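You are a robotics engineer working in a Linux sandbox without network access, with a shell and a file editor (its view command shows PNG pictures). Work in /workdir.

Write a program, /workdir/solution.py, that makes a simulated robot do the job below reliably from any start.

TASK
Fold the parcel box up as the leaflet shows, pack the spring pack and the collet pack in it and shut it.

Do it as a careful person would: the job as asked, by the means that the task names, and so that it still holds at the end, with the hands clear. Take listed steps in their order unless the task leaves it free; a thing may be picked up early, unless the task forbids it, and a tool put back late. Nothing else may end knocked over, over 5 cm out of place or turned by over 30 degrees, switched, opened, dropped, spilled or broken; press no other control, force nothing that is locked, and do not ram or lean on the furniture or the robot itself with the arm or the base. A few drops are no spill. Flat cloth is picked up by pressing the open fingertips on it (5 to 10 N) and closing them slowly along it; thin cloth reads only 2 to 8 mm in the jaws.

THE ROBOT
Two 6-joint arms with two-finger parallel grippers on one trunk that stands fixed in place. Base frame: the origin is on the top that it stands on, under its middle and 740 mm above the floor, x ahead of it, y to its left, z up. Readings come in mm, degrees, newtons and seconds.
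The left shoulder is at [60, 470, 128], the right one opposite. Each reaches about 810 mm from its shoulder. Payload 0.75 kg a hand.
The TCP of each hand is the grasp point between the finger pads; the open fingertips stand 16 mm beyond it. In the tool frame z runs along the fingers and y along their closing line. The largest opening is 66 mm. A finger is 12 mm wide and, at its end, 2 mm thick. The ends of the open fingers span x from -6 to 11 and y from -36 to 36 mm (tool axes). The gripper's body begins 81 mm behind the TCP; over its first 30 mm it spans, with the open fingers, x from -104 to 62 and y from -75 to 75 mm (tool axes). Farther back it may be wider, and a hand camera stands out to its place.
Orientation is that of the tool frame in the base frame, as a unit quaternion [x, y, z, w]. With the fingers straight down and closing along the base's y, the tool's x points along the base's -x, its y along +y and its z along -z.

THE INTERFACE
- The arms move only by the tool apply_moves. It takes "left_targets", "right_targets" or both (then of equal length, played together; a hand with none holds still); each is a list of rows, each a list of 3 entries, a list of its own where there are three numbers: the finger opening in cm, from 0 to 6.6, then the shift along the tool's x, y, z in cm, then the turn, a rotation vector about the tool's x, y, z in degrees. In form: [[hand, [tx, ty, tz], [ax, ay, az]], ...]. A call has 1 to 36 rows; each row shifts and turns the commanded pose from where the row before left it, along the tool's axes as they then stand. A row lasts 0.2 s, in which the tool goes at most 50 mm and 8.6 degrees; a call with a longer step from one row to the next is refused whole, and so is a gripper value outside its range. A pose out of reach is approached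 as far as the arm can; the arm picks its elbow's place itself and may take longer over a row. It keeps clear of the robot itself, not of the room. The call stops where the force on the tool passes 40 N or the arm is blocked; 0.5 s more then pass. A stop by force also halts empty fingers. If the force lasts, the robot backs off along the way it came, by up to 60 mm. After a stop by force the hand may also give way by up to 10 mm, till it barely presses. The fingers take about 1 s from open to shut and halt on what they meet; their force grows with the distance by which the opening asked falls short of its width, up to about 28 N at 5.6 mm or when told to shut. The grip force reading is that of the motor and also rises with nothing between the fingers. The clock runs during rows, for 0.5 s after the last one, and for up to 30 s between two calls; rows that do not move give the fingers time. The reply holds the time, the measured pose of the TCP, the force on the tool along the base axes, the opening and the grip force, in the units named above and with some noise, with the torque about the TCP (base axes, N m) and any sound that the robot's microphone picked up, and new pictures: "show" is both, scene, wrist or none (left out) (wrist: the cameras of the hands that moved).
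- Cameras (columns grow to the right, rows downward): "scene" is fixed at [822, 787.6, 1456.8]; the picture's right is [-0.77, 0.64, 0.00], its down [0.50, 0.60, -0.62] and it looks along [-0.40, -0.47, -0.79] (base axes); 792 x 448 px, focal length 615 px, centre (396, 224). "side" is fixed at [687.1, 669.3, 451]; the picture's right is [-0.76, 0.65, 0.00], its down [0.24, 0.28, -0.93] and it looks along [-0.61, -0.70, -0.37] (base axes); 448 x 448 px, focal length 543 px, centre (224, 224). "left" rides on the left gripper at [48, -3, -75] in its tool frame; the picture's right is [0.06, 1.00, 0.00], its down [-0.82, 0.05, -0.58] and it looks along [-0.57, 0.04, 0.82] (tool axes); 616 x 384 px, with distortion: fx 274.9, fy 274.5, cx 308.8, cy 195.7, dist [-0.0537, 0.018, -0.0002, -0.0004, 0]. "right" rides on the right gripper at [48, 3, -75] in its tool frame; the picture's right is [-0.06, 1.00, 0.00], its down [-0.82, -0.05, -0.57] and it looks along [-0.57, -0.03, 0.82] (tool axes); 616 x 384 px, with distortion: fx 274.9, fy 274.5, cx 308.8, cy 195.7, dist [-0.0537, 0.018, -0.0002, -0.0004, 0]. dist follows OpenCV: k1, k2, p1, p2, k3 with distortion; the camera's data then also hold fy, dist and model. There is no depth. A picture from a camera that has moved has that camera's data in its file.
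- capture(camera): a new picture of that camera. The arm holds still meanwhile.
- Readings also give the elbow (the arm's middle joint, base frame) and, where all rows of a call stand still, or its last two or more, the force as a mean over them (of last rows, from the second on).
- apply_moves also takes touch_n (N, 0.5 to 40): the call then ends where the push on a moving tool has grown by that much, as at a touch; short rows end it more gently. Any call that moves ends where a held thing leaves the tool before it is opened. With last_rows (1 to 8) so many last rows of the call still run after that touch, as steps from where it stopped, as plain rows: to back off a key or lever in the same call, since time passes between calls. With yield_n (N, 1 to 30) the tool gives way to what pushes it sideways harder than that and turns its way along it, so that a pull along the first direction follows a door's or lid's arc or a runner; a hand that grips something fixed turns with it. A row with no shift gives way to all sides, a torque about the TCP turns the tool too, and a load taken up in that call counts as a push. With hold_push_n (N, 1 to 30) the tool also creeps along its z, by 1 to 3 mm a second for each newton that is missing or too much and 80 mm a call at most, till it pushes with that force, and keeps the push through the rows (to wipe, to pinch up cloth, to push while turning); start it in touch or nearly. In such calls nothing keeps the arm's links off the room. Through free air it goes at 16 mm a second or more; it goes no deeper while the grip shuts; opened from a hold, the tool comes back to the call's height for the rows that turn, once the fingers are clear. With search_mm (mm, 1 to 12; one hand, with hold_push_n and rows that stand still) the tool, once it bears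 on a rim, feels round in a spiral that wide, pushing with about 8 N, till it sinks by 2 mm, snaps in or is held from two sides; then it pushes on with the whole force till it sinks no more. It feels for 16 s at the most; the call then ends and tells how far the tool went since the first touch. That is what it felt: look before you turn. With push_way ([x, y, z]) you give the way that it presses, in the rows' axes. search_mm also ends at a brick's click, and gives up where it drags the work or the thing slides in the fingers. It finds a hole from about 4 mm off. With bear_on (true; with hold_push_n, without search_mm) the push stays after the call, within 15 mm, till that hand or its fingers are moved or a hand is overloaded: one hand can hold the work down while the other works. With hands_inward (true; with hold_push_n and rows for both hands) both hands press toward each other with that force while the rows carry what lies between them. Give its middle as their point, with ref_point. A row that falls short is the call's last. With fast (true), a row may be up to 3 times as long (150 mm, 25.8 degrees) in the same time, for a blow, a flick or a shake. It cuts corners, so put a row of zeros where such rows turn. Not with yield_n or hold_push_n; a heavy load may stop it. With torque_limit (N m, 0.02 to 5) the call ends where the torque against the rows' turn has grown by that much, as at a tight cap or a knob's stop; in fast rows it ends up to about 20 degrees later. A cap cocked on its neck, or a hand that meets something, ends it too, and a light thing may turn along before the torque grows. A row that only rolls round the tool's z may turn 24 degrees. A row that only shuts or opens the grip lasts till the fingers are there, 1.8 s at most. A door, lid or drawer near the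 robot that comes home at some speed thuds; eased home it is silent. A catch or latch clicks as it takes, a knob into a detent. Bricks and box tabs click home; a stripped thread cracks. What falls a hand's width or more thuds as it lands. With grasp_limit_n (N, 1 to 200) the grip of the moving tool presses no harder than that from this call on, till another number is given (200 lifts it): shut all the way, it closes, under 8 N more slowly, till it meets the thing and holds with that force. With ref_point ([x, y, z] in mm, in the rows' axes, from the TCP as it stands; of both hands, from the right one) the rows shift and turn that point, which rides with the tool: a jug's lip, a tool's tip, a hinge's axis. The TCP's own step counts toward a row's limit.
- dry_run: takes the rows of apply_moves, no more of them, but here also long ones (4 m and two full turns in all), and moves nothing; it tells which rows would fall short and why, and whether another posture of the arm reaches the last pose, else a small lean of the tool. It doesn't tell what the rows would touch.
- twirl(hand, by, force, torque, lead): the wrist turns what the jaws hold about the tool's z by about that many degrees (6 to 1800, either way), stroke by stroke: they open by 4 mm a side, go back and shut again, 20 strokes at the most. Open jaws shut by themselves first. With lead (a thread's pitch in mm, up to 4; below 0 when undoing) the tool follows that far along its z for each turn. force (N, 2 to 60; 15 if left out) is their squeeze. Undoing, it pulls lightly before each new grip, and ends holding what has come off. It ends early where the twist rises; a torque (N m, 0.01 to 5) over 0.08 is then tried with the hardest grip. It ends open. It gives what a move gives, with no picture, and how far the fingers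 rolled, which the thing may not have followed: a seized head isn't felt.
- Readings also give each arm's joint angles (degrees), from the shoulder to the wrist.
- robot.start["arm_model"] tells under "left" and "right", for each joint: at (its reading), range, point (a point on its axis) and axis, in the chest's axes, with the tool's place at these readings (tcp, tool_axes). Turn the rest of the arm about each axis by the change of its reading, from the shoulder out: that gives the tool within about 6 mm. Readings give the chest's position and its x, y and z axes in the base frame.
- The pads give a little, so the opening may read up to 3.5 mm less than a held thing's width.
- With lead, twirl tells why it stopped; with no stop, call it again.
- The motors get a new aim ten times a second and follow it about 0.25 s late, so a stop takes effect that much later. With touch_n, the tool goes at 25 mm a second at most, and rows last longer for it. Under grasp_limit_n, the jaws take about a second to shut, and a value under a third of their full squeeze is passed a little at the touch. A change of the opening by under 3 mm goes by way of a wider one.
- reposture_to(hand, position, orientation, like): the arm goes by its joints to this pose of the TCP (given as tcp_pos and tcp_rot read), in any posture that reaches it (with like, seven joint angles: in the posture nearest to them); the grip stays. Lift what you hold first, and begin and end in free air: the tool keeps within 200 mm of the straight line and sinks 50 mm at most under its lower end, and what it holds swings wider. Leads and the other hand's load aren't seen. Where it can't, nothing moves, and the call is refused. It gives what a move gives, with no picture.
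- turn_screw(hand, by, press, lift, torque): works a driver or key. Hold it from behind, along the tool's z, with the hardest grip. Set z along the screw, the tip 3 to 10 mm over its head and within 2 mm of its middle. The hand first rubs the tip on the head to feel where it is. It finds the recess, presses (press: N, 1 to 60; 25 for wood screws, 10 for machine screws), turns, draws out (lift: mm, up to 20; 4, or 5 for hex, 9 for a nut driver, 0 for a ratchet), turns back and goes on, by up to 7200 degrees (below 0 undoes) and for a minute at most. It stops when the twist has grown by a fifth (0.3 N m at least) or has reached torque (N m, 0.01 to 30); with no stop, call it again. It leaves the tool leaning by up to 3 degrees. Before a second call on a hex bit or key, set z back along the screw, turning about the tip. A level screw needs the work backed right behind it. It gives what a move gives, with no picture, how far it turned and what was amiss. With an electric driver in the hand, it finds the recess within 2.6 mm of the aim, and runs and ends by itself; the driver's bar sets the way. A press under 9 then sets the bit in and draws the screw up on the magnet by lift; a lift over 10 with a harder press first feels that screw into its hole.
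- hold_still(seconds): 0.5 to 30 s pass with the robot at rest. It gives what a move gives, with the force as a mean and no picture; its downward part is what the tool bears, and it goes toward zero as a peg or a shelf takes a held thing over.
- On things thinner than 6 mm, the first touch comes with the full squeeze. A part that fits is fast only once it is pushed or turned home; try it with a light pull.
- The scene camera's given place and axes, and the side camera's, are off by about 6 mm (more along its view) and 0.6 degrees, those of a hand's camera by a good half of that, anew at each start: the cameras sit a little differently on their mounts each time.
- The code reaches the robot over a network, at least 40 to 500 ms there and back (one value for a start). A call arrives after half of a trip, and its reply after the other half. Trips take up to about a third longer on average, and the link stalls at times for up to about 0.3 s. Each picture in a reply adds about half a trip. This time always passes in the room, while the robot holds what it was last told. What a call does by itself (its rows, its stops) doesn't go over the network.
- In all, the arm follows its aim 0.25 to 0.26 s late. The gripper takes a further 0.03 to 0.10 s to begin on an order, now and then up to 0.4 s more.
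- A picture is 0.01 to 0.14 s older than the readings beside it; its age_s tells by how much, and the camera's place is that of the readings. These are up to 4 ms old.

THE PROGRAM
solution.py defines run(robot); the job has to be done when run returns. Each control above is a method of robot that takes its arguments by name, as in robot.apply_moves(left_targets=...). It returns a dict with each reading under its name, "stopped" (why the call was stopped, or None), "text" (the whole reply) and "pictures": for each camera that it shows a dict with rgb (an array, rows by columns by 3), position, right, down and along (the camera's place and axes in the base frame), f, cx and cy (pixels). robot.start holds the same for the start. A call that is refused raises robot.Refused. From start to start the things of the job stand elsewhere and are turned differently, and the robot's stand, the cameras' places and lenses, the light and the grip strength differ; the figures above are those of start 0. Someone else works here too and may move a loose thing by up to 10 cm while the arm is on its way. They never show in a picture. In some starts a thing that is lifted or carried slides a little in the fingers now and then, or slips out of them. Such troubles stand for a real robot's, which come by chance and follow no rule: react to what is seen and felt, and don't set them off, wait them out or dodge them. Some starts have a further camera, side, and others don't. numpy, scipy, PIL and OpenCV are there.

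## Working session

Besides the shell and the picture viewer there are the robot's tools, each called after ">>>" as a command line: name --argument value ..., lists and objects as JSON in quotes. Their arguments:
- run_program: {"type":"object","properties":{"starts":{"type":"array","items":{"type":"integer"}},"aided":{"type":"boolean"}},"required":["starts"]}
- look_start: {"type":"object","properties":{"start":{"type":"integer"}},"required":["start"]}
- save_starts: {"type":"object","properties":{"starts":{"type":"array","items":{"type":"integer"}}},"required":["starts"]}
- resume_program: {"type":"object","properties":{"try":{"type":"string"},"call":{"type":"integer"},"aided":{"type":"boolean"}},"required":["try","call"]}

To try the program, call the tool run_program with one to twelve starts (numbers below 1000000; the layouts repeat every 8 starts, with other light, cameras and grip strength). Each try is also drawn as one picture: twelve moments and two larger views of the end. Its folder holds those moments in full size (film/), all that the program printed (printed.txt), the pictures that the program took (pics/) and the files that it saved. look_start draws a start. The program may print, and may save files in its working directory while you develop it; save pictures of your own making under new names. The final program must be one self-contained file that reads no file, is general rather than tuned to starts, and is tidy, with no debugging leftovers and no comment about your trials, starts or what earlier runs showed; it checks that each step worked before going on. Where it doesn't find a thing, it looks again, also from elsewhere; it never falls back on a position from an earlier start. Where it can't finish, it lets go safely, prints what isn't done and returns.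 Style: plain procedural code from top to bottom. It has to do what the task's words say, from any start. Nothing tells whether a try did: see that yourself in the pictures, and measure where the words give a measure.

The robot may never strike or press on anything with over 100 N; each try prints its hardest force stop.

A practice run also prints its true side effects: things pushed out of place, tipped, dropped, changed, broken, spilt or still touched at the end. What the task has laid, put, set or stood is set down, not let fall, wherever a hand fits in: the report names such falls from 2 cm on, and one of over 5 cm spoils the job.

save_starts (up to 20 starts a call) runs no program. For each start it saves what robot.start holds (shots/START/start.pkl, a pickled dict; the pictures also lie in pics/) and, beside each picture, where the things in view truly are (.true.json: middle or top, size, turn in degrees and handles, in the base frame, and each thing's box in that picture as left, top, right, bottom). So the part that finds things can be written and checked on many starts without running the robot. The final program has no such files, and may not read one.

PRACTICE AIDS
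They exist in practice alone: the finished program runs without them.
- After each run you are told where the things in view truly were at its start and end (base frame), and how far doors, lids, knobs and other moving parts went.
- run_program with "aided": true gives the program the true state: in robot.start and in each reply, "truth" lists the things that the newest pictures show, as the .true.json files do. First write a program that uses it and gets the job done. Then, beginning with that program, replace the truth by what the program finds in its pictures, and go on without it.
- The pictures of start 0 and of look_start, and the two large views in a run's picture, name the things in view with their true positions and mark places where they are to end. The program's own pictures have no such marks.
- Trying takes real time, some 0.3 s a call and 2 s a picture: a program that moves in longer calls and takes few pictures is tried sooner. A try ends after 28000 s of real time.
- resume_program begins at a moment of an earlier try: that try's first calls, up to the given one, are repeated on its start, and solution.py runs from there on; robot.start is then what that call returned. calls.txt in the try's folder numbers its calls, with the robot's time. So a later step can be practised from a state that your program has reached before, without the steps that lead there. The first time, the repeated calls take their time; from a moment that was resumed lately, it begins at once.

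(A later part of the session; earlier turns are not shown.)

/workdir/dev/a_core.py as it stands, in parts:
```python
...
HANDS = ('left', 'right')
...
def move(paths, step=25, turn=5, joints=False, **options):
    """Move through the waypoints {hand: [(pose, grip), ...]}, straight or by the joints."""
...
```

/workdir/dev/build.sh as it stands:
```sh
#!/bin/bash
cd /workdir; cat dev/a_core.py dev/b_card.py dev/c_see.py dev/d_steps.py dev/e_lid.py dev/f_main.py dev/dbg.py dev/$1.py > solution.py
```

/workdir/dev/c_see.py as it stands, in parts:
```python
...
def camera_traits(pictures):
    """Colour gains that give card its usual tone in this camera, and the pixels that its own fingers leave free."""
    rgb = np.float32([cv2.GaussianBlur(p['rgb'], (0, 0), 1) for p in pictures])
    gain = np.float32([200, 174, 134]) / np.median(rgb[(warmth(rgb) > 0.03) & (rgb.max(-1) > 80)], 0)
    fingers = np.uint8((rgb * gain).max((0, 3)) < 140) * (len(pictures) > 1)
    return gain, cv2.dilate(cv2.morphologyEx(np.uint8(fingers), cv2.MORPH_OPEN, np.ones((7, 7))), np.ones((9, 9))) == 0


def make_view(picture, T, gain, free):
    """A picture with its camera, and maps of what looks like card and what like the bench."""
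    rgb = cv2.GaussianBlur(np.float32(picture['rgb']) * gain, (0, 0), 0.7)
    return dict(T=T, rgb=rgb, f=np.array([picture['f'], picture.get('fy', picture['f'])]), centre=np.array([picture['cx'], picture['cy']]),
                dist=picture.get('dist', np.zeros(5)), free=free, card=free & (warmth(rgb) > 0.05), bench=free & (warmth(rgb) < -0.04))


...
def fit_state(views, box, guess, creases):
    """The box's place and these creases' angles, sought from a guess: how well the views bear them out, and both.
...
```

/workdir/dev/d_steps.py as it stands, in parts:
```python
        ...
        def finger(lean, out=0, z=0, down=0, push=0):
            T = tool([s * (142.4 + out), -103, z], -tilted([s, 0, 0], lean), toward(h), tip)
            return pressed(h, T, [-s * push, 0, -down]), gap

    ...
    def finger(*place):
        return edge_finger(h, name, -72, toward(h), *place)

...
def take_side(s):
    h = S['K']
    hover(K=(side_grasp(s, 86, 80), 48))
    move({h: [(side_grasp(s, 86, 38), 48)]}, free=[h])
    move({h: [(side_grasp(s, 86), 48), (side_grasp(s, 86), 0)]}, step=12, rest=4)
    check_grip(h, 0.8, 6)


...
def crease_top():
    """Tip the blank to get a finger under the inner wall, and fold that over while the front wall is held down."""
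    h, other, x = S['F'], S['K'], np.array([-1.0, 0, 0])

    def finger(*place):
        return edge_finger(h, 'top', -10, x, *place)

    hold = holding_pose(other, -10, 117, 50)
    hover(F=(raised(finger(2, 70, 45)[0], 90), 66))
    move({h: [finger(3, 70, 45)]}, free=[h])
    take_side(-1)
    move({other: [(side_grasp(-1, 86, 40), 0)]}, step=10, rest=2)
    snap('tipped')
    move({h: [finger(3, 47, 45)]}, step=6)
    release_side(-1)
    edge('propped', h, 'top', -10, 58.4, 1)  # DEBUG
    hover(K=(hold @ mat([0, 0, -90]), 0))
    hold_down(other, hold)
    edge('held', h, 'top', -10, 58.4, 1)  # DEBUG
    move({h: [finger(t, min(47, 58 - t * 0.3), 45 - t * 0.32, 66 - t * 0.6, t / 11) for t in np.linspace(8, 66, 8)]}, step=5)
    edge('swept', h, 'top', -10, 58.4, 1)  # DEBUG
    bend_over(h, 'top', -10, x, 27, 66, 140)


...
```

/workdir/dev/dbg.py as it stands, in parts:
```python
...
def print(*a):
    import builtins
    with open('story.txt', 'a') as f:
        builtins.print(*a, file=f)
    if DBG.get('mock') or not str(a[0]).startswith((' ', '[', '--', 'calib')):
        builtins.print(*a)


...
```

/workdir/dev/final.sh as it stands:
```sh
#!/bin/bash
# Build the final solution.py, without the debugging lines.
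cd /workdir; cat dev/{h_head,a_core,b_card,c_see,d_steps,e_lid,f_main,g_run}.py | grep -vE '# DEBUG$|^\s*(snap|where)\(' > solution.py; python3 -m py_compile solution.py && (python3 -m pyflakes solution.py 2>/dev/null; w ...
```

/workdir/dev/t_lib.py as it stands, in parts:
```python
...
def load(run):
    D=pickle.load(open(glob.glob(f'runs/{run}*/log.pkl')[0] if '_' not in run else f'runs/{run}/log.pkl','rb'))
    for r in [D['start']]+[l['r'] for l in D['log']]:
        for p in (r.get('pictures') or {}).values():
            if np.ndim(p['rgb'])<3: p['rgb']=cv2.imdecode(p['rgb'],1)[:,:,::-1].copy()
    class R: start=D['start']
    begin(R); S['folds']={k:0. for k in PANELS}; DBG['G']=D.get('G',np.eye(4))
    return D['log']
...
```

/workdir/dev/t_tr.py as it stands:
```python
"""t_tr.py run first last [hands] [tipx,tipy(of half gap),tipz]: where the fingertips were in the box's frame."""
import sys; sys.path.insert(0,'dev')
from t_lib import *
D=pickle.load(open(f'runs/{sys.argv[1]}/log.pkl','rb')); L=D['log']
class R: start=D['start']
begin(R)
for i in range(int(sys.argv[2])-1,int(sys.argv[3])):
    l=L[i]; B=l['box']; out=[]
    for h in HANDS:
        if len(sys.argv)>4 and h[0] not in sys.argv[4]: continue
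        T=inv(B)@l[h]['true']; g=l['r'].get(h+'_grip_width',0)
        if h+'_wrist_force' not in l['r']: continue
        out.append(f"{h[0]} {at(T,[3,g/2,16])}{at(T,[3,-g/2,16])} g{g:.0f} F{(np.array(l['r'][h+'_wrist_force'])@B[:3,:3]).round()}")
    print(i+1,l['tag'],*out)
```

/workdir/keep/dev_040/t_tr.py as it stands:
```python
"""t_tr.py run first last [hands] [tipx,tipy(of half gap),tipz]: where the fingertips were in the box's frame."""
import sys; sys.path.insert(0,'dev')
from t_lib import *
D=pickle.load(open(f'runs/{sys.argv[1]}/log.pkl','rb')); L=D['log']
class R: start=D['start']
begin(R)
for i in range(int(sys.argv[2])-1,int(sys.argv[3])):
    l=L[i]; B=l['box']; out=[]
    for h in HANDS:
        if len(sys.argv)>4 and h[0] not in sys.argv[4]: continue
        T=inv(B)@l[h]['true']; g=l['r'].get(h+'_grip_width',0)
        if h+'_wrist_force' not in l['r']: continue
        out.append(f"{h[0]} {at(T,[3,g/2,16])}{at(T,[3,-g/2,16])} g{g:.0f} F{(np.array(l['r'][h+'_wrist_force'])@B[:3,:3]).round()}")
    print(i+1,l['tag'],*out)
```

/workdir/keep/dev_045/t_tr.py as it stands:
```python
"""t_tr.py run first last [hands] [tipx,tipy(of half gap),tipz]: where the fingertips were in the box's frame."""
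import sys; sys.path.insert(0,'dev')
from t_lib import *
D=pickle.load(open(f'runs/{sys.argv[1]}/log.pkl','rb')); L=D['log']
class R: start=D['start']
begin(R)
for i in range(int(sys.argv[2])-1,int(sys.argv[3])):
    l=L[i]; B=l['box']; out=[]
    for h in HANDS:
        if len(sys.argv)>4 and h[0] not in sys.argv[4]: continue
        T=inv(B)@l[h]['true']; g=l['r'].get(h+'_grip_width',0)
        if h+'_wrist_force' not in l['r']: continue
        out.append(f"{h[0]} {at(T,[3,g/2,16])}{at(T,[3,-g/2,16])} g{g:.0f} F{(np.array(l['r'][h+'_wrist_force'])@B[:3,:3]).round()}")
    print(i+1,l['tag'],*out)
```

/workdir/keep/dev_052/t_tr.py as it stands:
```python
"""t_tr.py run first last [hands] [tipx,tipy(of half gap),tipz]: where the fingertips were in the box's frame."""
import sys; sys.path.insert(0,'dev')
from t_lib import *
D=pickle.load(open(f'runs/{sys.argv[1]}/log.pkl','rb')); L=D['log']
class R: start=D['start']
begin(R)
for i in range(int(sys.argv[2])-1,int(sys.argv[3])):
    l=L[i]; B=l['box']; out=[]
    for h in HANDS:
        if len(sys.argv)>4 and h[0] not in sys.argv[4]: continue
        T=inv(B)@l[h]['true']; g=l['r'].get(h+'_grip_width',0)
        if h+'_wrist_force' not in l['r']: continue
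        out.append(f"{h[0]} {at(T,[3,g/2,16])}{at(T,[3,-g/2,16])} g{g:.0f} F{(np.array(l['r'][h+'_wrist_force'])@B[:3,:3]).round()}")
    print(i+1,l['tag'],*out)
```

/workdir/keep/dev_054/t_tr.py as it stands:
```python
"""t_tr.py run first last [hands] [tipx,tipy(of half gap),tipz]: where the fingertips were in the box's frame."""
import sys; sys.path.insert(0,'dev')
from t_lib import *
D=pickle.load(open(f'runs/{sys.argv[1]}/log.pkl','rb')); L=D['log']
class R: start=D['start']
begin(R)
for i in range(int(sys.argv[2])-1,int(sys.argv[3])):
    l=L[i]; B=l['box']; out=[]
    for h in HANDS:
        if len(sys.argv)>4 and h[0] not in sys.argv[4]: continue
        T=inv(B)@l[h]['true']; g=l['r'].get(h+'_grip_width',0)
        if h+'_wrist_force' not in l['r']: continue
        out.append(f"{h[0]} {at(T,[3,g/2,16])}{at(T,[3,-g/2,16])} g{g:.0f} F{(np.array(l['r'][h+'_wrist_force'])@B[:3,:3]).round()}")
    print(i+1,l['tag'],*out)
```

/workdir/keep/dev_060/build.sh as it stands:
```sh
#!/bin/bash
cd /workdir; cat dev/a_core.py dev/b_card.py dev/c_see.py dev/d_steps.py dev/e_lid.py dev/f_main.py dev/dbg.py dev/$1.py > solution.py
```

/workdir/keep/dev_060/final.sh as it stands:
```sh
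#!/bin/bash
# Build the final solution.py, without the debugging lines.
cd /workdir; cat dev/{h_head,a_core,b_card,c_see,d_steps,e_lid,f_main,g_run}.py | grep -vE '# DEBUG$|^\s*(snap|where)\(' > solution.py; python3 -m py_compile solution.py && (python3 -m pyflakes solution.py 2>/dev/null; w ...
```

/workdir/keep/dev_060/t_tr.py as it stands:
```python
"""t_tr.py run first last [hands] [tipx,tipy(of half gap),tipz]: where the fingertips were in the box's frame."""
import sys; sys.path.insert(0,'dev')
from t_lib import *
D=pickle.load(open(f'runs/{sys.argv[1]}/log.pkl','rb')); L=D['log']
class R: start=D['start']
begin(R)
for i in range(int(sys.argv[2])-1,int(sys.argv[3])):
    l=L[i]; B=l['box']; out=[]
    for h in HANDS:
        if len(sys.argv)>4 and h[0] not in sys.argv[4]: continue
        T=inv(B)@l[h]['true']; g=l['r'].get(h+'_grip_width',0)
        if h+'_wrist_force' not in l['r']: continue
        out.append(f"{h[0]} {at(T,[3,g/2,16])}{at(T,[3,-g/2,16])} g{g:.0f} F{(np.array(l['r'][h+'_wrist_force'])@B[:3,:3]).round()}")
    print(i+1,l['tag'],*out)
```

```bash
cd /workdir; uptime; for s in 48 49 50 51 52 53 54 55; do echo "=== $s"; awk '/^-- /{printf "%s:", $2} /slid/{printf "S"} / look /{printf "L"} /^-- 14/{exit} END{print ""}' runs/059_start$s/story.txt; grep -A1 "slid" runs/059_start$s/story.txt | grep look | sed 's/.*look q[0-9.]* //; s/err\[[^]]*\]//; s/|.*//' | tr -s ' ' | tr '\n' ';'; echo; done; python3 dev/t_tr.py 059_start52 157 166
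```

```text
 00:30:15 up 11:25,  0 users,  load average: 0.27, 0.13, 0.04
=== 48
L0:SLL1:SLL2:SLL3:L4:L5:L6:L7:L8:L9:L10:LL11:L12:L13:L14:
[175. -25.] moved[ 0.6 0.2 -1.4] ;[229.5 -31.1] moved[ 4.2 0.7 -0.2] ;[215. -20.7] moved[ 3. -0.5 -0.5] ;
=== 49
L0:SLSLL1:SLL2:SLL3:L4:L5:L6:L7:L8:L9:L10:LL11:LL12:L13:L14:
[182.5 -25.5] moved[-0.4 -0.6 4.4] ;[181.8 -26.8] moved[-0.9 -2.3 1.4] ;[228.5 -31.8] moved[ 3.6 -0.1 0.2] ;[212.9 -19.6] moved[ 0.6 0.5 -0.4] ;
=== 50
L0:SLL1:SLL2:SLL3:L4:L5:L6:L7:L8:L9:L10:LL11:LL12:L13:L14:
[186.1 -26.7] moved[ 2.8 -2. -0.3] ;[228.9 -32. ] moved[ 2.9 -0.1 -0.3] ;[214.4 -20.2] moved[ 1.5 -0.2 -0.5] ;
=== 51
L0:SLL1:SLL2:SLL3:L4:L5:L6:L7:L8:L9:L10:LL11:L12:L13:L14:
[189.3 -24.2] moved[ 5.3 1.2 -2.4] ;[228.5 -31.8] moved[ 2.6 0.5 -0.4] ;[214.8 -20.3] moved[ 2. -0.2 -0.4] ;
=== 52
L0:SLSLSLSLL1:SLL2:SLL3:L4:L5:L6:LSLL7:L8:L9:L10:LL11:LL12:L13:L14:
[183.5 -26. ] moved[ 0.7 -0.4 6.5] ;[184.1 -26.7] moved[ 1.4 -1.7 5.6] ;[183.7 -26.3] moved[ 0.4 -1.1 3.9] ;[183.9 -25. ] moved[0.7 0.3 2.4] ;[226.1 -31.7] moved[1.1 0.4 0.9] ;[213.6 -18.7] moved[1.3 1.6 0.3] ;[215.7 -20.3] moved[ 3.7 -0.4 -1.2] ;
=== 53
L0:SLL1:SLL2:SLL3:L4:L5:L6:L7:L8:SLL9:L10:LL11:LL12:L13:L14:
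[187. -25.6] moved[ 3.8 -0.9 1.2] ;[225.4 -33.1] moved[ 0.2 -1.2 0.9] ;[214.6 -20.3] moved[ 2.2 -0.2 -0.2] ;[216.1 -21.4] moved[ 3.8 -1.9 -0.5] ;
=== 54
L0:SLSLL1:SLL2:SLL3:L4:L5:L6:L7:L8:L9:L10:LL11:L12:L13:L14:
[187.6 -26. ] moved[ 4.1 -0.7 3.1] ;[183.4 -22.9] moved[0.1 1.3 1.9] ;[227.5 -30.5] moved[2.1 1.2 0.7] ;[214.3 -19.3] moved[ 2.1 0.9 -0.4] ;
=== 55
L0:SLL1:SLL2:SLL3:L4:L5:L6:L7:L8:L9:L10:LL11:L12:L13:L14:
[176.3 24.7] moved[2. 0.4 0.2] ;[223.6 31.8] moved[-1.7 0.3 1.1] ;[215.4 21.9] moved[ 3. -1.7 -0.4] ;
157  l [ -6.2 220.9   2.5][ -6.1 174.2  49.3] g66 F[0. 1. 4.] r [ -13.9 -196.4  169.5][  52.  -196.   169.6] g66 F[4. 3. 0.]
158  l [ -6.1 221.    2.4][ -5.9 174.6  48.9] g66 F[0. 1. 7.] r [-119.2  -44.2  102.5][-71.3 -43.9 106.1] g48 F[ 0. -0.  4.]
159  l [ -6.3 220.9   2.4][ -5.9 174.6  48.9] g66 F[1. 2. 7.] r [-121.2  -43.6   60.9][-73.3 -43.2  64. ] g48 F[1. 1. 3.]
160  l [ -6.2 220.9   2.5][ -5.8 174.8  48.6] g65 F[0. 1. 8.] r [-94.3 -44.3  22.9][-92.2 -44.3  23.1] g2 F[ 2. -1.  6.]
161  l [ -6.2 220.9   2.5][ -5.8 174.8  48.6] g65 F[1. 2. 8.] r [-95.1 -44.3  64.5][-93.1 -44.3  64.6] g2 F[ 0.  0. -7.]
162 tipped
163  l [ -6.2 211.2   2.4][ -5.6 165.3  48.6] g65 F[ 2. -6. -0.] r [-95.8 -43.6  65.2][-93.8 -43.6  65.4] g2 F[-0. -0. -1.]
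164  l [ -6.1 211.2   2.4][ -5.4 165.1  49. ] g66 F[1. 0. 4.] r [-95.8 -43.6  65.2][-93.8 -43.6  65.4] g2 F[ 0.  0. -1.]
165  l [ -6.1 211.2   2.4][ -5.4 165.1  49. ] g66 F[ 1. -1.  2.] r [-95.7 -43.6  65.2][-93.7 -43.6  65.4] g2 F[-1.  0. -0.]
166  l [ -6.2 211.2   2.4][ -5.6 165.1  49. ] g66 F[ 2. -1.  1.] r [-95.7 -43.7  65.2][-93.7 -43.7  65.4] g2 F[-1.  1. -1.]
```

```bash
cd /workdir; for s in 48 49 50 51 52 53 54 55; do echo "=== $s"; grep -E "top (propped|held|swept)|tipped" runs/059_start$s/story.txt | head -5 | cut -c1-120; done; cat dev/t_tr.py
```

```text
=== 48
  [129] tipped [-2.4  0.4  0.4] tilt10 s-=76
  top propped r-11.0 n-0.6 F[-2.  4.  2.] H[ 1. -0. -6.] inner=1 top=2 front=3 back=1 [ 3.  -0.4  0.4]
  top held r-10.8 n-1.1 F[-1.  2.  1.] H[ 0.  2. 20.] inner=7 top=8 [ 3.  -1.4  0.4]
  top swept r-16.3 n 8.3 F[-3. 10. -1.] H[-0. -1. 21.] inner=13 top=56 [ 3.  -1.4  0.4]
  [209] tipped [-0.4  7.5 -0.6] tilt30
=== 49
  [140] tipped [-0.4 -1.1  0. ] tilt9 s-=76
  top propped r-10.8 n-3.2 F[-2.  3.  2.] H[ 0.  1. -4.] inner=1 top=1 front=3 back=1 [ 3.4 -0.3  0.3]
  top held r-10.8 n-2.4 F[-2.  2.  1.] H[ 0. -3. 17.] inner=5 top=6 [ 3.6 -1.1  0. ]
  top swept r-17.3 n 7.6 F[-2. 10.  1.] H[ 1. -1. 22.] inner=13 top=57 [ 3.6 -1.1  0. ]
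  [221] tipped [ 0.3  9.5 -0.6] tilt30
=== 50
  [129] tipped [-1.8 -2.  -0.3] tilt9 s-=76
  top propped r-10.4 n-1.2 F[-2.  3.  2.] H[-0.  2. -5.] inner=1 top=1 front=2 [ 1.4 -2.2 -0.1]
  top held r-10.2 n-1.3 F[-1.  3. -0.] H[-1. -1. 20.] inner=6 top=7 [ 1.6 -2.8  0. ]
  top swept r-16.5 n 7.8 F[-4. 10.  0.] H[-0. -0. 23.] inner=13 top=56 [ 1.6 -2.8  0. ]
  [210] tipped [-0.   8.3 -0.1] tilt30
=== 51
  [129] tipped [-3.4  0.3  0.4] tilt11 s-=75
  top propped r-13.0 n-3.4 F[-1.  3.  0.] H[-1.  1. -5.] inner=1 top=1 front=2 back=1 [-0.   0.3  0.5]
  top held r-12.9 n-3.5 F[-1.  2.  0.] H[ 1. -4. 24.] inner=6 top=7 [ 0.2 -0.1  0.5]
  top swept r-18.9 n 7.3 F[-3. 10. -0.] H[ 0. -4. 22.] inner=13 top=57 [ 0.2 -0.3  0.7]
  [209] tipped [-2.1  8.6 -0.5] tilt30
=== 52
  [162] tipped [-2.   1.1  0.1] tilt10 s-=76
  [191] tipped [-1.   0.   0.1] tilt9 s-=76
  top propped r-11.5 n-1.6 F[-3.  4.  1.] H[-1.  0. -6.] inner=1 top=1 front=2 back=1 [1.4 0.3 0.6]
  top held r-11.4 n-1.5 F[-1.  2.  1.] H[-0. -0. 23.] inner=6 top=7 [ 1.6 -0.3  0.4]
  top swept r-18.0 n 7.8 F[-3.  9.  0.] H[-0. -0. 26.] inner=13 top=59 [ 1.6 -0.3  0.4]
=== 53
  [137] tipped [-0.1 -1.   0.1] tilt10 s-=75
  top propped r-10.6 n-1.4 F[-2.  4.  2.] H[ 1.  1. -5.] inner=1 top=1 front=2 back=1 [ 3.1 -0.8  0.5]
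  top held r-10.7 n-1.7 F[-2.  2.  1.] H[-1. -2. 26.] inner=6 top=7 [ 3.3 -1.6  0.4]
  top swept r-16.6 n 7.5 F[-3. 11.  1.] H[-0. -2. 24.] inner=13 top=56 [ 3.3 -1.6  0.4]
  [231] tipped [ 0.3 10.3  0. ] tilt29
=== 54
  [140] tipped [-1.4 -2.2 -0.5] tilt10 s-=76
  top propped r-11.1 n-2.9 F[-2.  4.  2.] H[-0. -2. -5.] inner=1 top=2 front=3 [ 1.  -1.   0.6]
  top held r-11.2 n-2.1 F[-1.  2.  1.] H[-2. -2. 25.] inner=6 top=7 [ 1.4 -1.6  0.9]
  top swept r-17.0 n 7.6 F[-4. 10.  0.] H[-1. -3. 24.] inner=13 top=56 [ 1.4 -1.8  0.9]
  [221] tipped [ 0.2  8.7 -0.4] tilt30
=== 55
  [138] tipped [-1.6 -0.6 -0. ] tilt10 s-=76
  top propped r-12.4 n-0.4 F[-1.  4.  2.] H[-0. -0. -5.] inner=1 top=1 front=2 back=1 [ 2.6 -0.   0.7]
  top held r-12.3 n-1.7 F[-1.  3.  2.] H[-1. -0. 26.] inner=7 top=8 [ 3.  -0.6  0.4]
  top swept r-18.8 n 7.9 F[-3. 10.  0.] H[-0. -1. 24.] inner=13 top=55 [ 3.  -0.6  0.4]
  [218] tipped [ 2.1  9.5 -0.3] tilt30
"""t_tr.py run first last [hands] [tipx,tipy(of half gap),tipz]: where the fingertips were in the box's frame."""
import sys; sys.path.insert(0,'dev')
from t_lib import *
D=pickle.load(open(f'runs/{sys.argv[1]}/log.pkl','rb')); L=D['log']
class R: start=D['start']
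begin(R)
for i in range(int(sys.argv[2])-1,int(sys.argv[3])):
    l=L[i]; B=l['box']; out=[]
    for h in HANDS:
        if len(sys.argv)>4 and h[0] not in sys.argv[4]: continue
        T=inv(B)@l[h]['true']; g=l['r'].get(h+'_grip_width',0)
        if h+'_wrist_force' not in l['r']: continue
        out.append(f"{h[0]} {at(T,[3,g/2,16])}{at(T,[3,-g/2,16])} g{g:.0f} F{(np.array(l['r'][h+'_wrist_force'])@B[:3,:3]).round()}")
    print(i+1,l['tag'],*out)
```

```bash
cd /workdir; sed -n '/-- 0/,/-- 1 /p' runs/059_start52/story.txt | cut -c1-160 | head -20; python3 dev/t_tr.py 059_start52 21 45 | cut -c1-170
```

```text
-- 0 the far side wall 11
  [18] slid [ 3.1 -2.7  8.6] 
[22] t=70 look q0.61 [183.5 -26. ] err[-0.3 -0.6 -0. ] moved[ 0.7 -0.4  6.5] |
  [29] slid [ 0.4 -1.5  6.4] 
[33] t=89 look q0.62 [184.1 -26.7] err[-0.3  0.1 -0.3] moved[ 1.4 -1.7  5.6] |
  [40] slid [ 0.1 -1.2  4.7] 
[44] t=109 look q0.68 [183.7 -26.3] err[ 0.3 -0.2  0. ] moved[ 0.4 -1.1  3.9] |
  [51] slid [ 0.2 -1.   3.2] 
[55] t=129 look q0.68 [183.9 -25. ] err[ 0.1 -0.3  0. ] moved[0.7 0.3 2.4] |
   set 46.4 0.9 47.7
   seat 0.6 47.2
  s+ prised r-25.8 n 0.6 F[-3. -2.  6.] H[-2.  1. 22.] s+=39 [-1.7  0.4 -0.5]
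  s+ under r -7.0 n-9.7 F[10.  9. -2.] H[-2.  2. 22.] s+=17 [-1.9  0.4 -0.6]
  s+ swept r-14.3 n13.4 F[10.  7.  0.] H[-2.  1. 22.] s+=79 [-1.9  0.2 -0.8]
[74] t=183 look q0.68 [183.2 -25.9] err[-0.6 -0.1 -0. ] moved[-0.2 -0.7 -0. ] s+:69 |
-- 1 the near side wall 74
21  l [ 53.2 193.6 169. ][-12.8 193.9 169.3] g66 F[ 2. -7.  1.] r [ -12.1 -194.8  168.8][  53.9 -194.8  168.9] g66 F[-4. -5. -4.]
22 look l [ 53.1 193.8 168.9][-12.9 194.1 169.2] g66 F[ 2. -7.  0.] r [ -11.9 -194.6  169. ][  54.1 -194.6  169.1] g66 F[-4. -4. -3.]
23  l [21.6 17.1 92.2][-18.6  17.1  92.1] g40 F[-0.  8. -0.] r [ -20.1 -220.9   93.3][  19.7 -221.    93.2] g40 F[1. 1. 4.]
24  l [19.7 14.5 16.3][-20.5  14.5  16.5] g40 F[ 1. -1.  3.] r [ -18.5 -220.1   16.8][  21.3 -220.2   16.7] g40 F[ 0. -0.  4.]
25  l [19.5 15.5  4.4][-20.7  15.6   4.5] g40 F[ 1. -3. 18.] r [ -19.8 -220.9    4.7][  20.2 -220.8    4.7] g40 F[-1. -1. 16.]
26  l [16.9 15.9  4.2][-22.7  15.9   4.5] g40 F[-3.  3. 18.] r [ -15.4 -221.2    4.7][  23.8 -221.     5. ] g39 F[8. 4. 6.]
27  l [17.4 15.6  4.4][-22.   15.8   4.7] g39 F[-6. 11. 15.] r [ -21.  -220.8    4.5][  18.4 -220.6    4.9] g39 F[7. 5. 4.]
28  l [17.4 15.6  4.3][-21.7  15.8   4.6] g39 F[-7. 13. 17.] r [ -21.3 -220.9    4.3][  18.4 -220.6    4.7] g40 F[ -4. -10.  14.]
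29 slid
30  l [19.9 13.6 11.5][-19.7  13.7  11.6] g40 F[ 2. -7. -3.] r [ -20.3 -220.5    9.7][  19.7 -220.3    9.8] g40 F[-0.  1. -7.]
31  l [19.3 16.3 94.2][-20.3  16.6  94.2] g40 F[ 0.  0. -4.] r [ -20.  -221.    94.2][  20.  -221.1   94.3] g40 F[ 0.  3. -5.]
32  l [ 51.3 194.  169.1][-14.7 194.2 169.3] g66 F[ 3. -7.  1.] r [ -12.2 -194.8  169.7][  54.  -195.   169.6] g66 F[-3. -4. -3.]
33 look l [ 51.2 194.3 169. ][-14.8 194.5 169.2] g66 F[ 2. -7. -0.] r [ -11.7 -194.8  169.9][  54.4 -195.   169.9] g66 F[-3. -4. -2.]
34  l [21.2 12.6 93.9][-18.7  12.8  93.7] g40 F[0. 3. 1.] r [ -20.6 -221.2   93.2][  19.4 -221.3   93. ] g40 F[6. 5. 1.]
35  l [19.4 14.6 16.1][-20.5  14.5  16.1] g40 F[-0. -1.  2.] r [ -19.4 -219.    16.6][  20.6 -219.    16.5] g40 F[ 1. -0.  4.]
36  l [19.3 15.8  4.4][-20.6  15.8   4.3] g40 F[-1.  2. 16.] r [ -21.6 -220.4    4.4][  18.4 -220.3    4.4] g40 F[-1. -1. 18.]
37  l [17.4 15.6  4.6][-22.3  15.7   4.9] g40 F[-1. -5. 11.] r [ -18.7 -220.6    4.6][  20.7 -220.6    4.9] g39 F[8. 5. 6.]
38  l [17.5 15.6  4.6][-22.1  15.9   4.8] g40 F[-5.  8. 14.] r [ -19.  -220.7    4.5][  20.5 -220.6    4.8] g40 F[9. 3. 8.]
39  l [17.5 15.7  4.5][-21.6  16.    4.9] g39 F[-8. 11. 16.] r [ -19.  -220.6    4.5][  20.2 -220.6    4.9] g39 F[9. 0. 9.]
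40 slid
41  l [19.8 15.5 10.6][-20.1  15.6  10.7] g40 F[-0. -2. -4.] r [ -20.5 -220.    10.5][  19.3 -220.    10.6] g40 F[ 0.  3. -5.]
42  l [19.8 16.4 92.5][-20.1  16.6  92.4] g40 F[ 1. -0. -4.] r [ -19.3 -222.4   93.6][  20.5 -222.4   93.6] g40 F[-0.  2. -6.]
43  l [ 53.  193.3 167.7][-13.2 193.3 167.9] g66 F[ 4. -7.  3.] r [ -13.1 -194.6  168.9][  53.  -194.7  168.9] g66 F[-4. -5. -3.]
44 look l [ 53.  193.5 167.6][-13.2 193.6 167.8] g66 F[ 3. -7.  0.] r [ -13.  -194.5  169. ][  53.1 -194.6  169. ] g66 F[-3. -4. -2.]
45  l [19.5 15.2 94.5][-20.6  15.2  94.4] g40 F[-1.  7.  1.] r [ -19.7 -221.5   94.6][  20.4 -221.7   94.8] g40 F[5. 4. 1.]
```

```bash
cd /workdir; python3 - <<'P'
s=open('dev/d_steps.py').read()
s=s.replace("""    move({h: [finger(3, 70, 45)]}, free=[h])
    take_side(-1)""","""    move({h: [finger(5, 70, 45)]}, free=[h])
    take_side(-1)""")
s=s.replace("""    move({h: [finger(3, 47, 45)]}, step=6)
""","""    move({h: [finger(6.5, 48, 45), finger(3, 47, 45)]}, step=6)
""")
open('dev/d_steps.py','w').write(s)
P
dev/build.sh exp10; cat dev/t_look.py | head -40; cat > dev/t_mixed.py <<'P'
"""How do guesses with one tucked part left outside score against the right one?"""
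import sys; sys.path.insert(0,'dev')
from t_lib import *
for f in sorted(glob.glob('runs/05[349]_*/log.pkl')):
    run=f.split('/')[1]; L=load(run)
    shots={h:[l['r']['pictures'][h] for l in L[:10] if h in l['r']['pictures']][:7] for h in HANDS}
    tr={h:camera_traits(shots[h]) for h in HANDS}
    out=[]
    for l in L:
        if l['tag']!='look': continue
        g,box=l['expected']; cr=l['creases']
        if g['lid']<50: continue
        views=[make_view(l['r']['pictures'][h],l[h]['cam'],*tr[h]) for h in HANDS]
        alts=[('flap',60)] if g['lid']>85 else [(('wing',1),56),(('wing',-1),56)]
        out.append(f"| {fit_state(views,box,g,cr)[0]:.2f}")
        for n,a in alts:
            r=fit_state(views,box,{**g,n:a},cr); out.append(f"{r[0]:.2f}({r[2][n]:.0f})")
    print(run,*out,flush=True)
P
python3 dev/t_mixed.py
```

```text
"""t_look.py [runs]: errors of the look on cached looks."""
import sys,os; sys.path.insert(0,'dev')
from t_lib import *
runs=sys.argv[1:] or sorted(f[:-4] for f in os.listdir('cache'))
from multiprocessing import Pool
def one(run):
    out=[]
    for l in cached(run):
        if l['B'] is None: continue
        t=time.process_time(); folds,box=l['expected']
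        cr=list(l['creases'])
        if cr==['front']: cr=['front','top','inner']
        if 'lid' in cr and folds['back']>80 and folds['lid']<80: cr+=[('wing',1),('wing',-1)]
        if 'front' in cr and folds['front']>80: folds={**folds,'top':84,'inner':95}
        if folds['top']==70: folds={**folds,'top':61}
        cr=[k for k in PANELS if k in cr]; l['creases']=cr
        if os.environ.get('SHIFT'):
            rs=np.random.RandomState(l['n']); box=shifted(box,*rs.uniform(-1,1,3)*np.array([1,1,.003])*float(os.environ['SHIFT']))
        gs=[folds,l['before']] if cr else [folds]
        if os.environ.get('SWAP'): gs=gs[-1:]
        q,B,f=locate(l['views'],box,gs,cr); fit=dict(box=B,folds=f)
        e=err(fit['box'],l['B']); ea={k:fit['folds'][k]-l['truth'][k] for k in l['creases']}
        sc,n=support(l['views'],fit['box'],fit['folds'])
        out.append((run,l['n'],e,ea,sc/max(n,1),time.process_time()-t,l['truth']['inner']>80,err(l['B'],box),{k:l['truth'][k] for k in ea}))
    return out
R=sum(Pool(2).map(one,runs),[])
for run,n,e,ea,q,t,lat,mv,tr in R:
    if np.abs(e[:2]).max()>float(os.environ.get('TOL',2.2)) or abs(e[2])>.9 or any(abs(v)>6 for v in ea.values()) or q<.25:
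        print(run,n,e,f'q{q:.2f}','mv',mv.round(),*[f'{short(k)}:{tr[k]:.0f}{v:+.0f}' for k,v in ea.items()])
for lat in (False,True):
    E=np.array([r[2] for r in R if r[6]==lat and np.abs(r[2]).max()<6]); print(lat,len(E),'mean',E.mean(0).round(2).tolist(),'sd',E.std(0).round(2).tolist(),'q',np.percentile([r[4] for r in R if r[6]==lat],[5,50,95]).round(2).tolist())
print('time',np.mean([r[5] for r in R]))Traceback (most recent call last):
  File "/workdir/dev/t_mixed.py", line 18, in <module>
    print(run,*out,flush=True)
    ~~~~~^^^^^^^^^^^^^^^^^^^^^
TypeError: print() got an unexpected keyword argument 'flush'
```

```bash
cd /workdir; sed -i 's/    print(run,\*out,flush=True)/    __import__("builtins").print(run,*out,flush=True)/' dev/t_mixed.py; python3 dev/t_mixed.py
```

```text
053_start32 | 0.56 0.43(56) 0.52(56) | 0.69 0.69(60)
053_start33 | 0.59 0.45(56) 0.54(56) | 0.71 0.70(60)
053_start35
053_start37 | 0.48 0.21(56) 0.45(56) | 0.68 0.68(60)
054_start42 | 0.47 0.43(66) 0.49(74) | 0.60 0.60(68)
054_start43 | 0.53 0.49(68) 0.53(74) | 0.64 0.64(68)
054_start44 | 0.47 0.43(70) 0.48(74) | 0.39 0.41(68)
054_start46 | 0.52 0.44(68) 0.52(74) | 0.65 0.64(68)
059_start48
059_start49 | 0.44 0.38(68) 0.48(74) | 0.64 0.64(68)
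059_start50 | 0.44 0.40(70) 0.44(74) | 0.63 0.63(68)
059_start51
059_start52 | 0.49 0.45(68) 0.49(74) | 0.63 0.62(68)
059_start53
059_start54 | 0.56 0.50(70) 0.56(73) | 0.65 0.65(68)
059_start55 | 0.58 0.50(65) 0.58(74) | 0.66 0.65(68)
```

```bash
cd /workdir; dev/final.sh; awk 'length>140{print NR": "$0}' solution.py; python3 - <<'P'
import ast
t=ast.parse(open('solution.py').read())
print([f.name for f in t.body if isinstance(f,ast.FunctionDef) and not ast.get_docstring(f)])
P
```

```text
1411 solution.py
336:         panels['side', s] = 'base', (91.2 * s, 0), (s, 0), [(s * a, b) for a, b in [(91.2, -93.1), (144.3, -93.1), (144.3, 93.1), (91.2, 93.1)]]
337:         panels['wing', s] = 'lid', (87 * s, 0), (s, 0), [(s * a, -b) for a, b in [(87, 155), (100, 158.5), (116.4, 175.7), (131.7, 204), (131.7, 308), (87, 325)]]
339:             panels['ear', s, e] = ('side', s), (0, 93.1 * e), (0, e), [(s * a, e * b) for a, b in [(94.7, 93.1), (142.4, 93.1), (142.4, 133), (132.8, 152.5), (94.7, 152.5)]]
370:                 rims += [[i, *(p + s * way), sense * way[1], -sense * way[0], not creases] for s in np.linspace(3, length - 3, int(length / 5))]
432:     """The rim points that should show as edges: their panel, place on it, pixel, way out in the picture, and whether no card lies beyond."""
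452:     rgb = np.mean([cv2.remap(view['rgb'], np.float32(line + s * normal[:, None, ::-1] * [1, -1]), None, cv2.INTER_LINEAR, borderMode=cv2.BORDER_REPLICATE)
518:         shift, sure = np.concatenate([find_edges(v, uv, normal, width) for v, (_, _, uv, normal, _) in zip(views, rims) if len(uv)] + [np.zeros((2, 0))], 1)
545:             folds = max(({**folds, name: a} for a in angles), key=lambda f: support(views, box, f, 3)[0] - min(abs(f[name] - guess[name]) / 3, 9))
576:         return {h: (y[:6], mat([*y[6:8], 0]) @ turned(S[h]['pt'][0] * [1, 1, 0], [*y[8:10], 0]), S[h]['mount'] @ mat(y[10:13], rotm(y[13:])))
593:             fit = fit_edges([view], near, S['folds'], {}, *(((12, 4), (16, 12, 8, 6, 4, 3, 2, 2)) if rough else ((6, 1.2), (6, 4, 3, 2, 2))))
628:                         [np.roll(sides, (round(s * (22.5 - inset) / cell), round(t * length / 4 / cell)), (0, 1)) for s in (1, -1) for t in (1, -1)])
637:         plain = np.minimum(rim, along_sides(foot[..., 1], 2.5)) - np.minimum(along_sides(top[..., 1], -3), along_sides(foot[..., 1], -3)).clip(0.3)
1218:         T = tool(at(L, np.array([a, 148, off + 1.5]) + (33 - 66 * np.array([1, 0, 0])) * line), L[:3, :3] @ z, L[:3, :3] @ x * -np.sign(x[1]), (3, 0, 16))
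1310:     _, box = max((search_box([view], plan_frame(210, 0, yaw), S['folds'], 150, range(-30, 31, 3), 10) for yaw in (0, np.pi)), key=lambda find: find[0])
1381:     latched = {'front': (90, 80), 'top': (84, 0), 'inner': (95, 0), **{name: (89, 0) for s in ways for name in (('side', s), ('ear', s, 1))}}
['unit', 'rotm', 'rotv', 'mat', 'inv', 'at', 'frame', 'ortho', 'blend', 'gap', 'cross', 'fk', 'jac', 'ik', 'read_pose', 'read_q', 'true_pose', 'goal', 'begin', 'lag', 'resync', 'note', 'row_to', 'both', 'all_panels', 'pixel', 'given_pose', 'warmth', 'project', 'rim_points', 'shifted', 'hangs_on', 'camera_pose', 'correct_arm', 'raised', 'holding_pose', 'rest_pose', 'hold_down', 'lift_off', 'check_grip', 'flap_grasp', 'side_grasp', 'take_side', 'release_side', 'fold_ear', 'raise_front', 'front_pinch', 'pinch_front', 'release_front', 'lid_grasp', 'crease_wing', 'crease_flap', 'at_base', 'over_pack', 'in_box', 'scene_view', 'go_to_rest', 'attempt', 'run']
```

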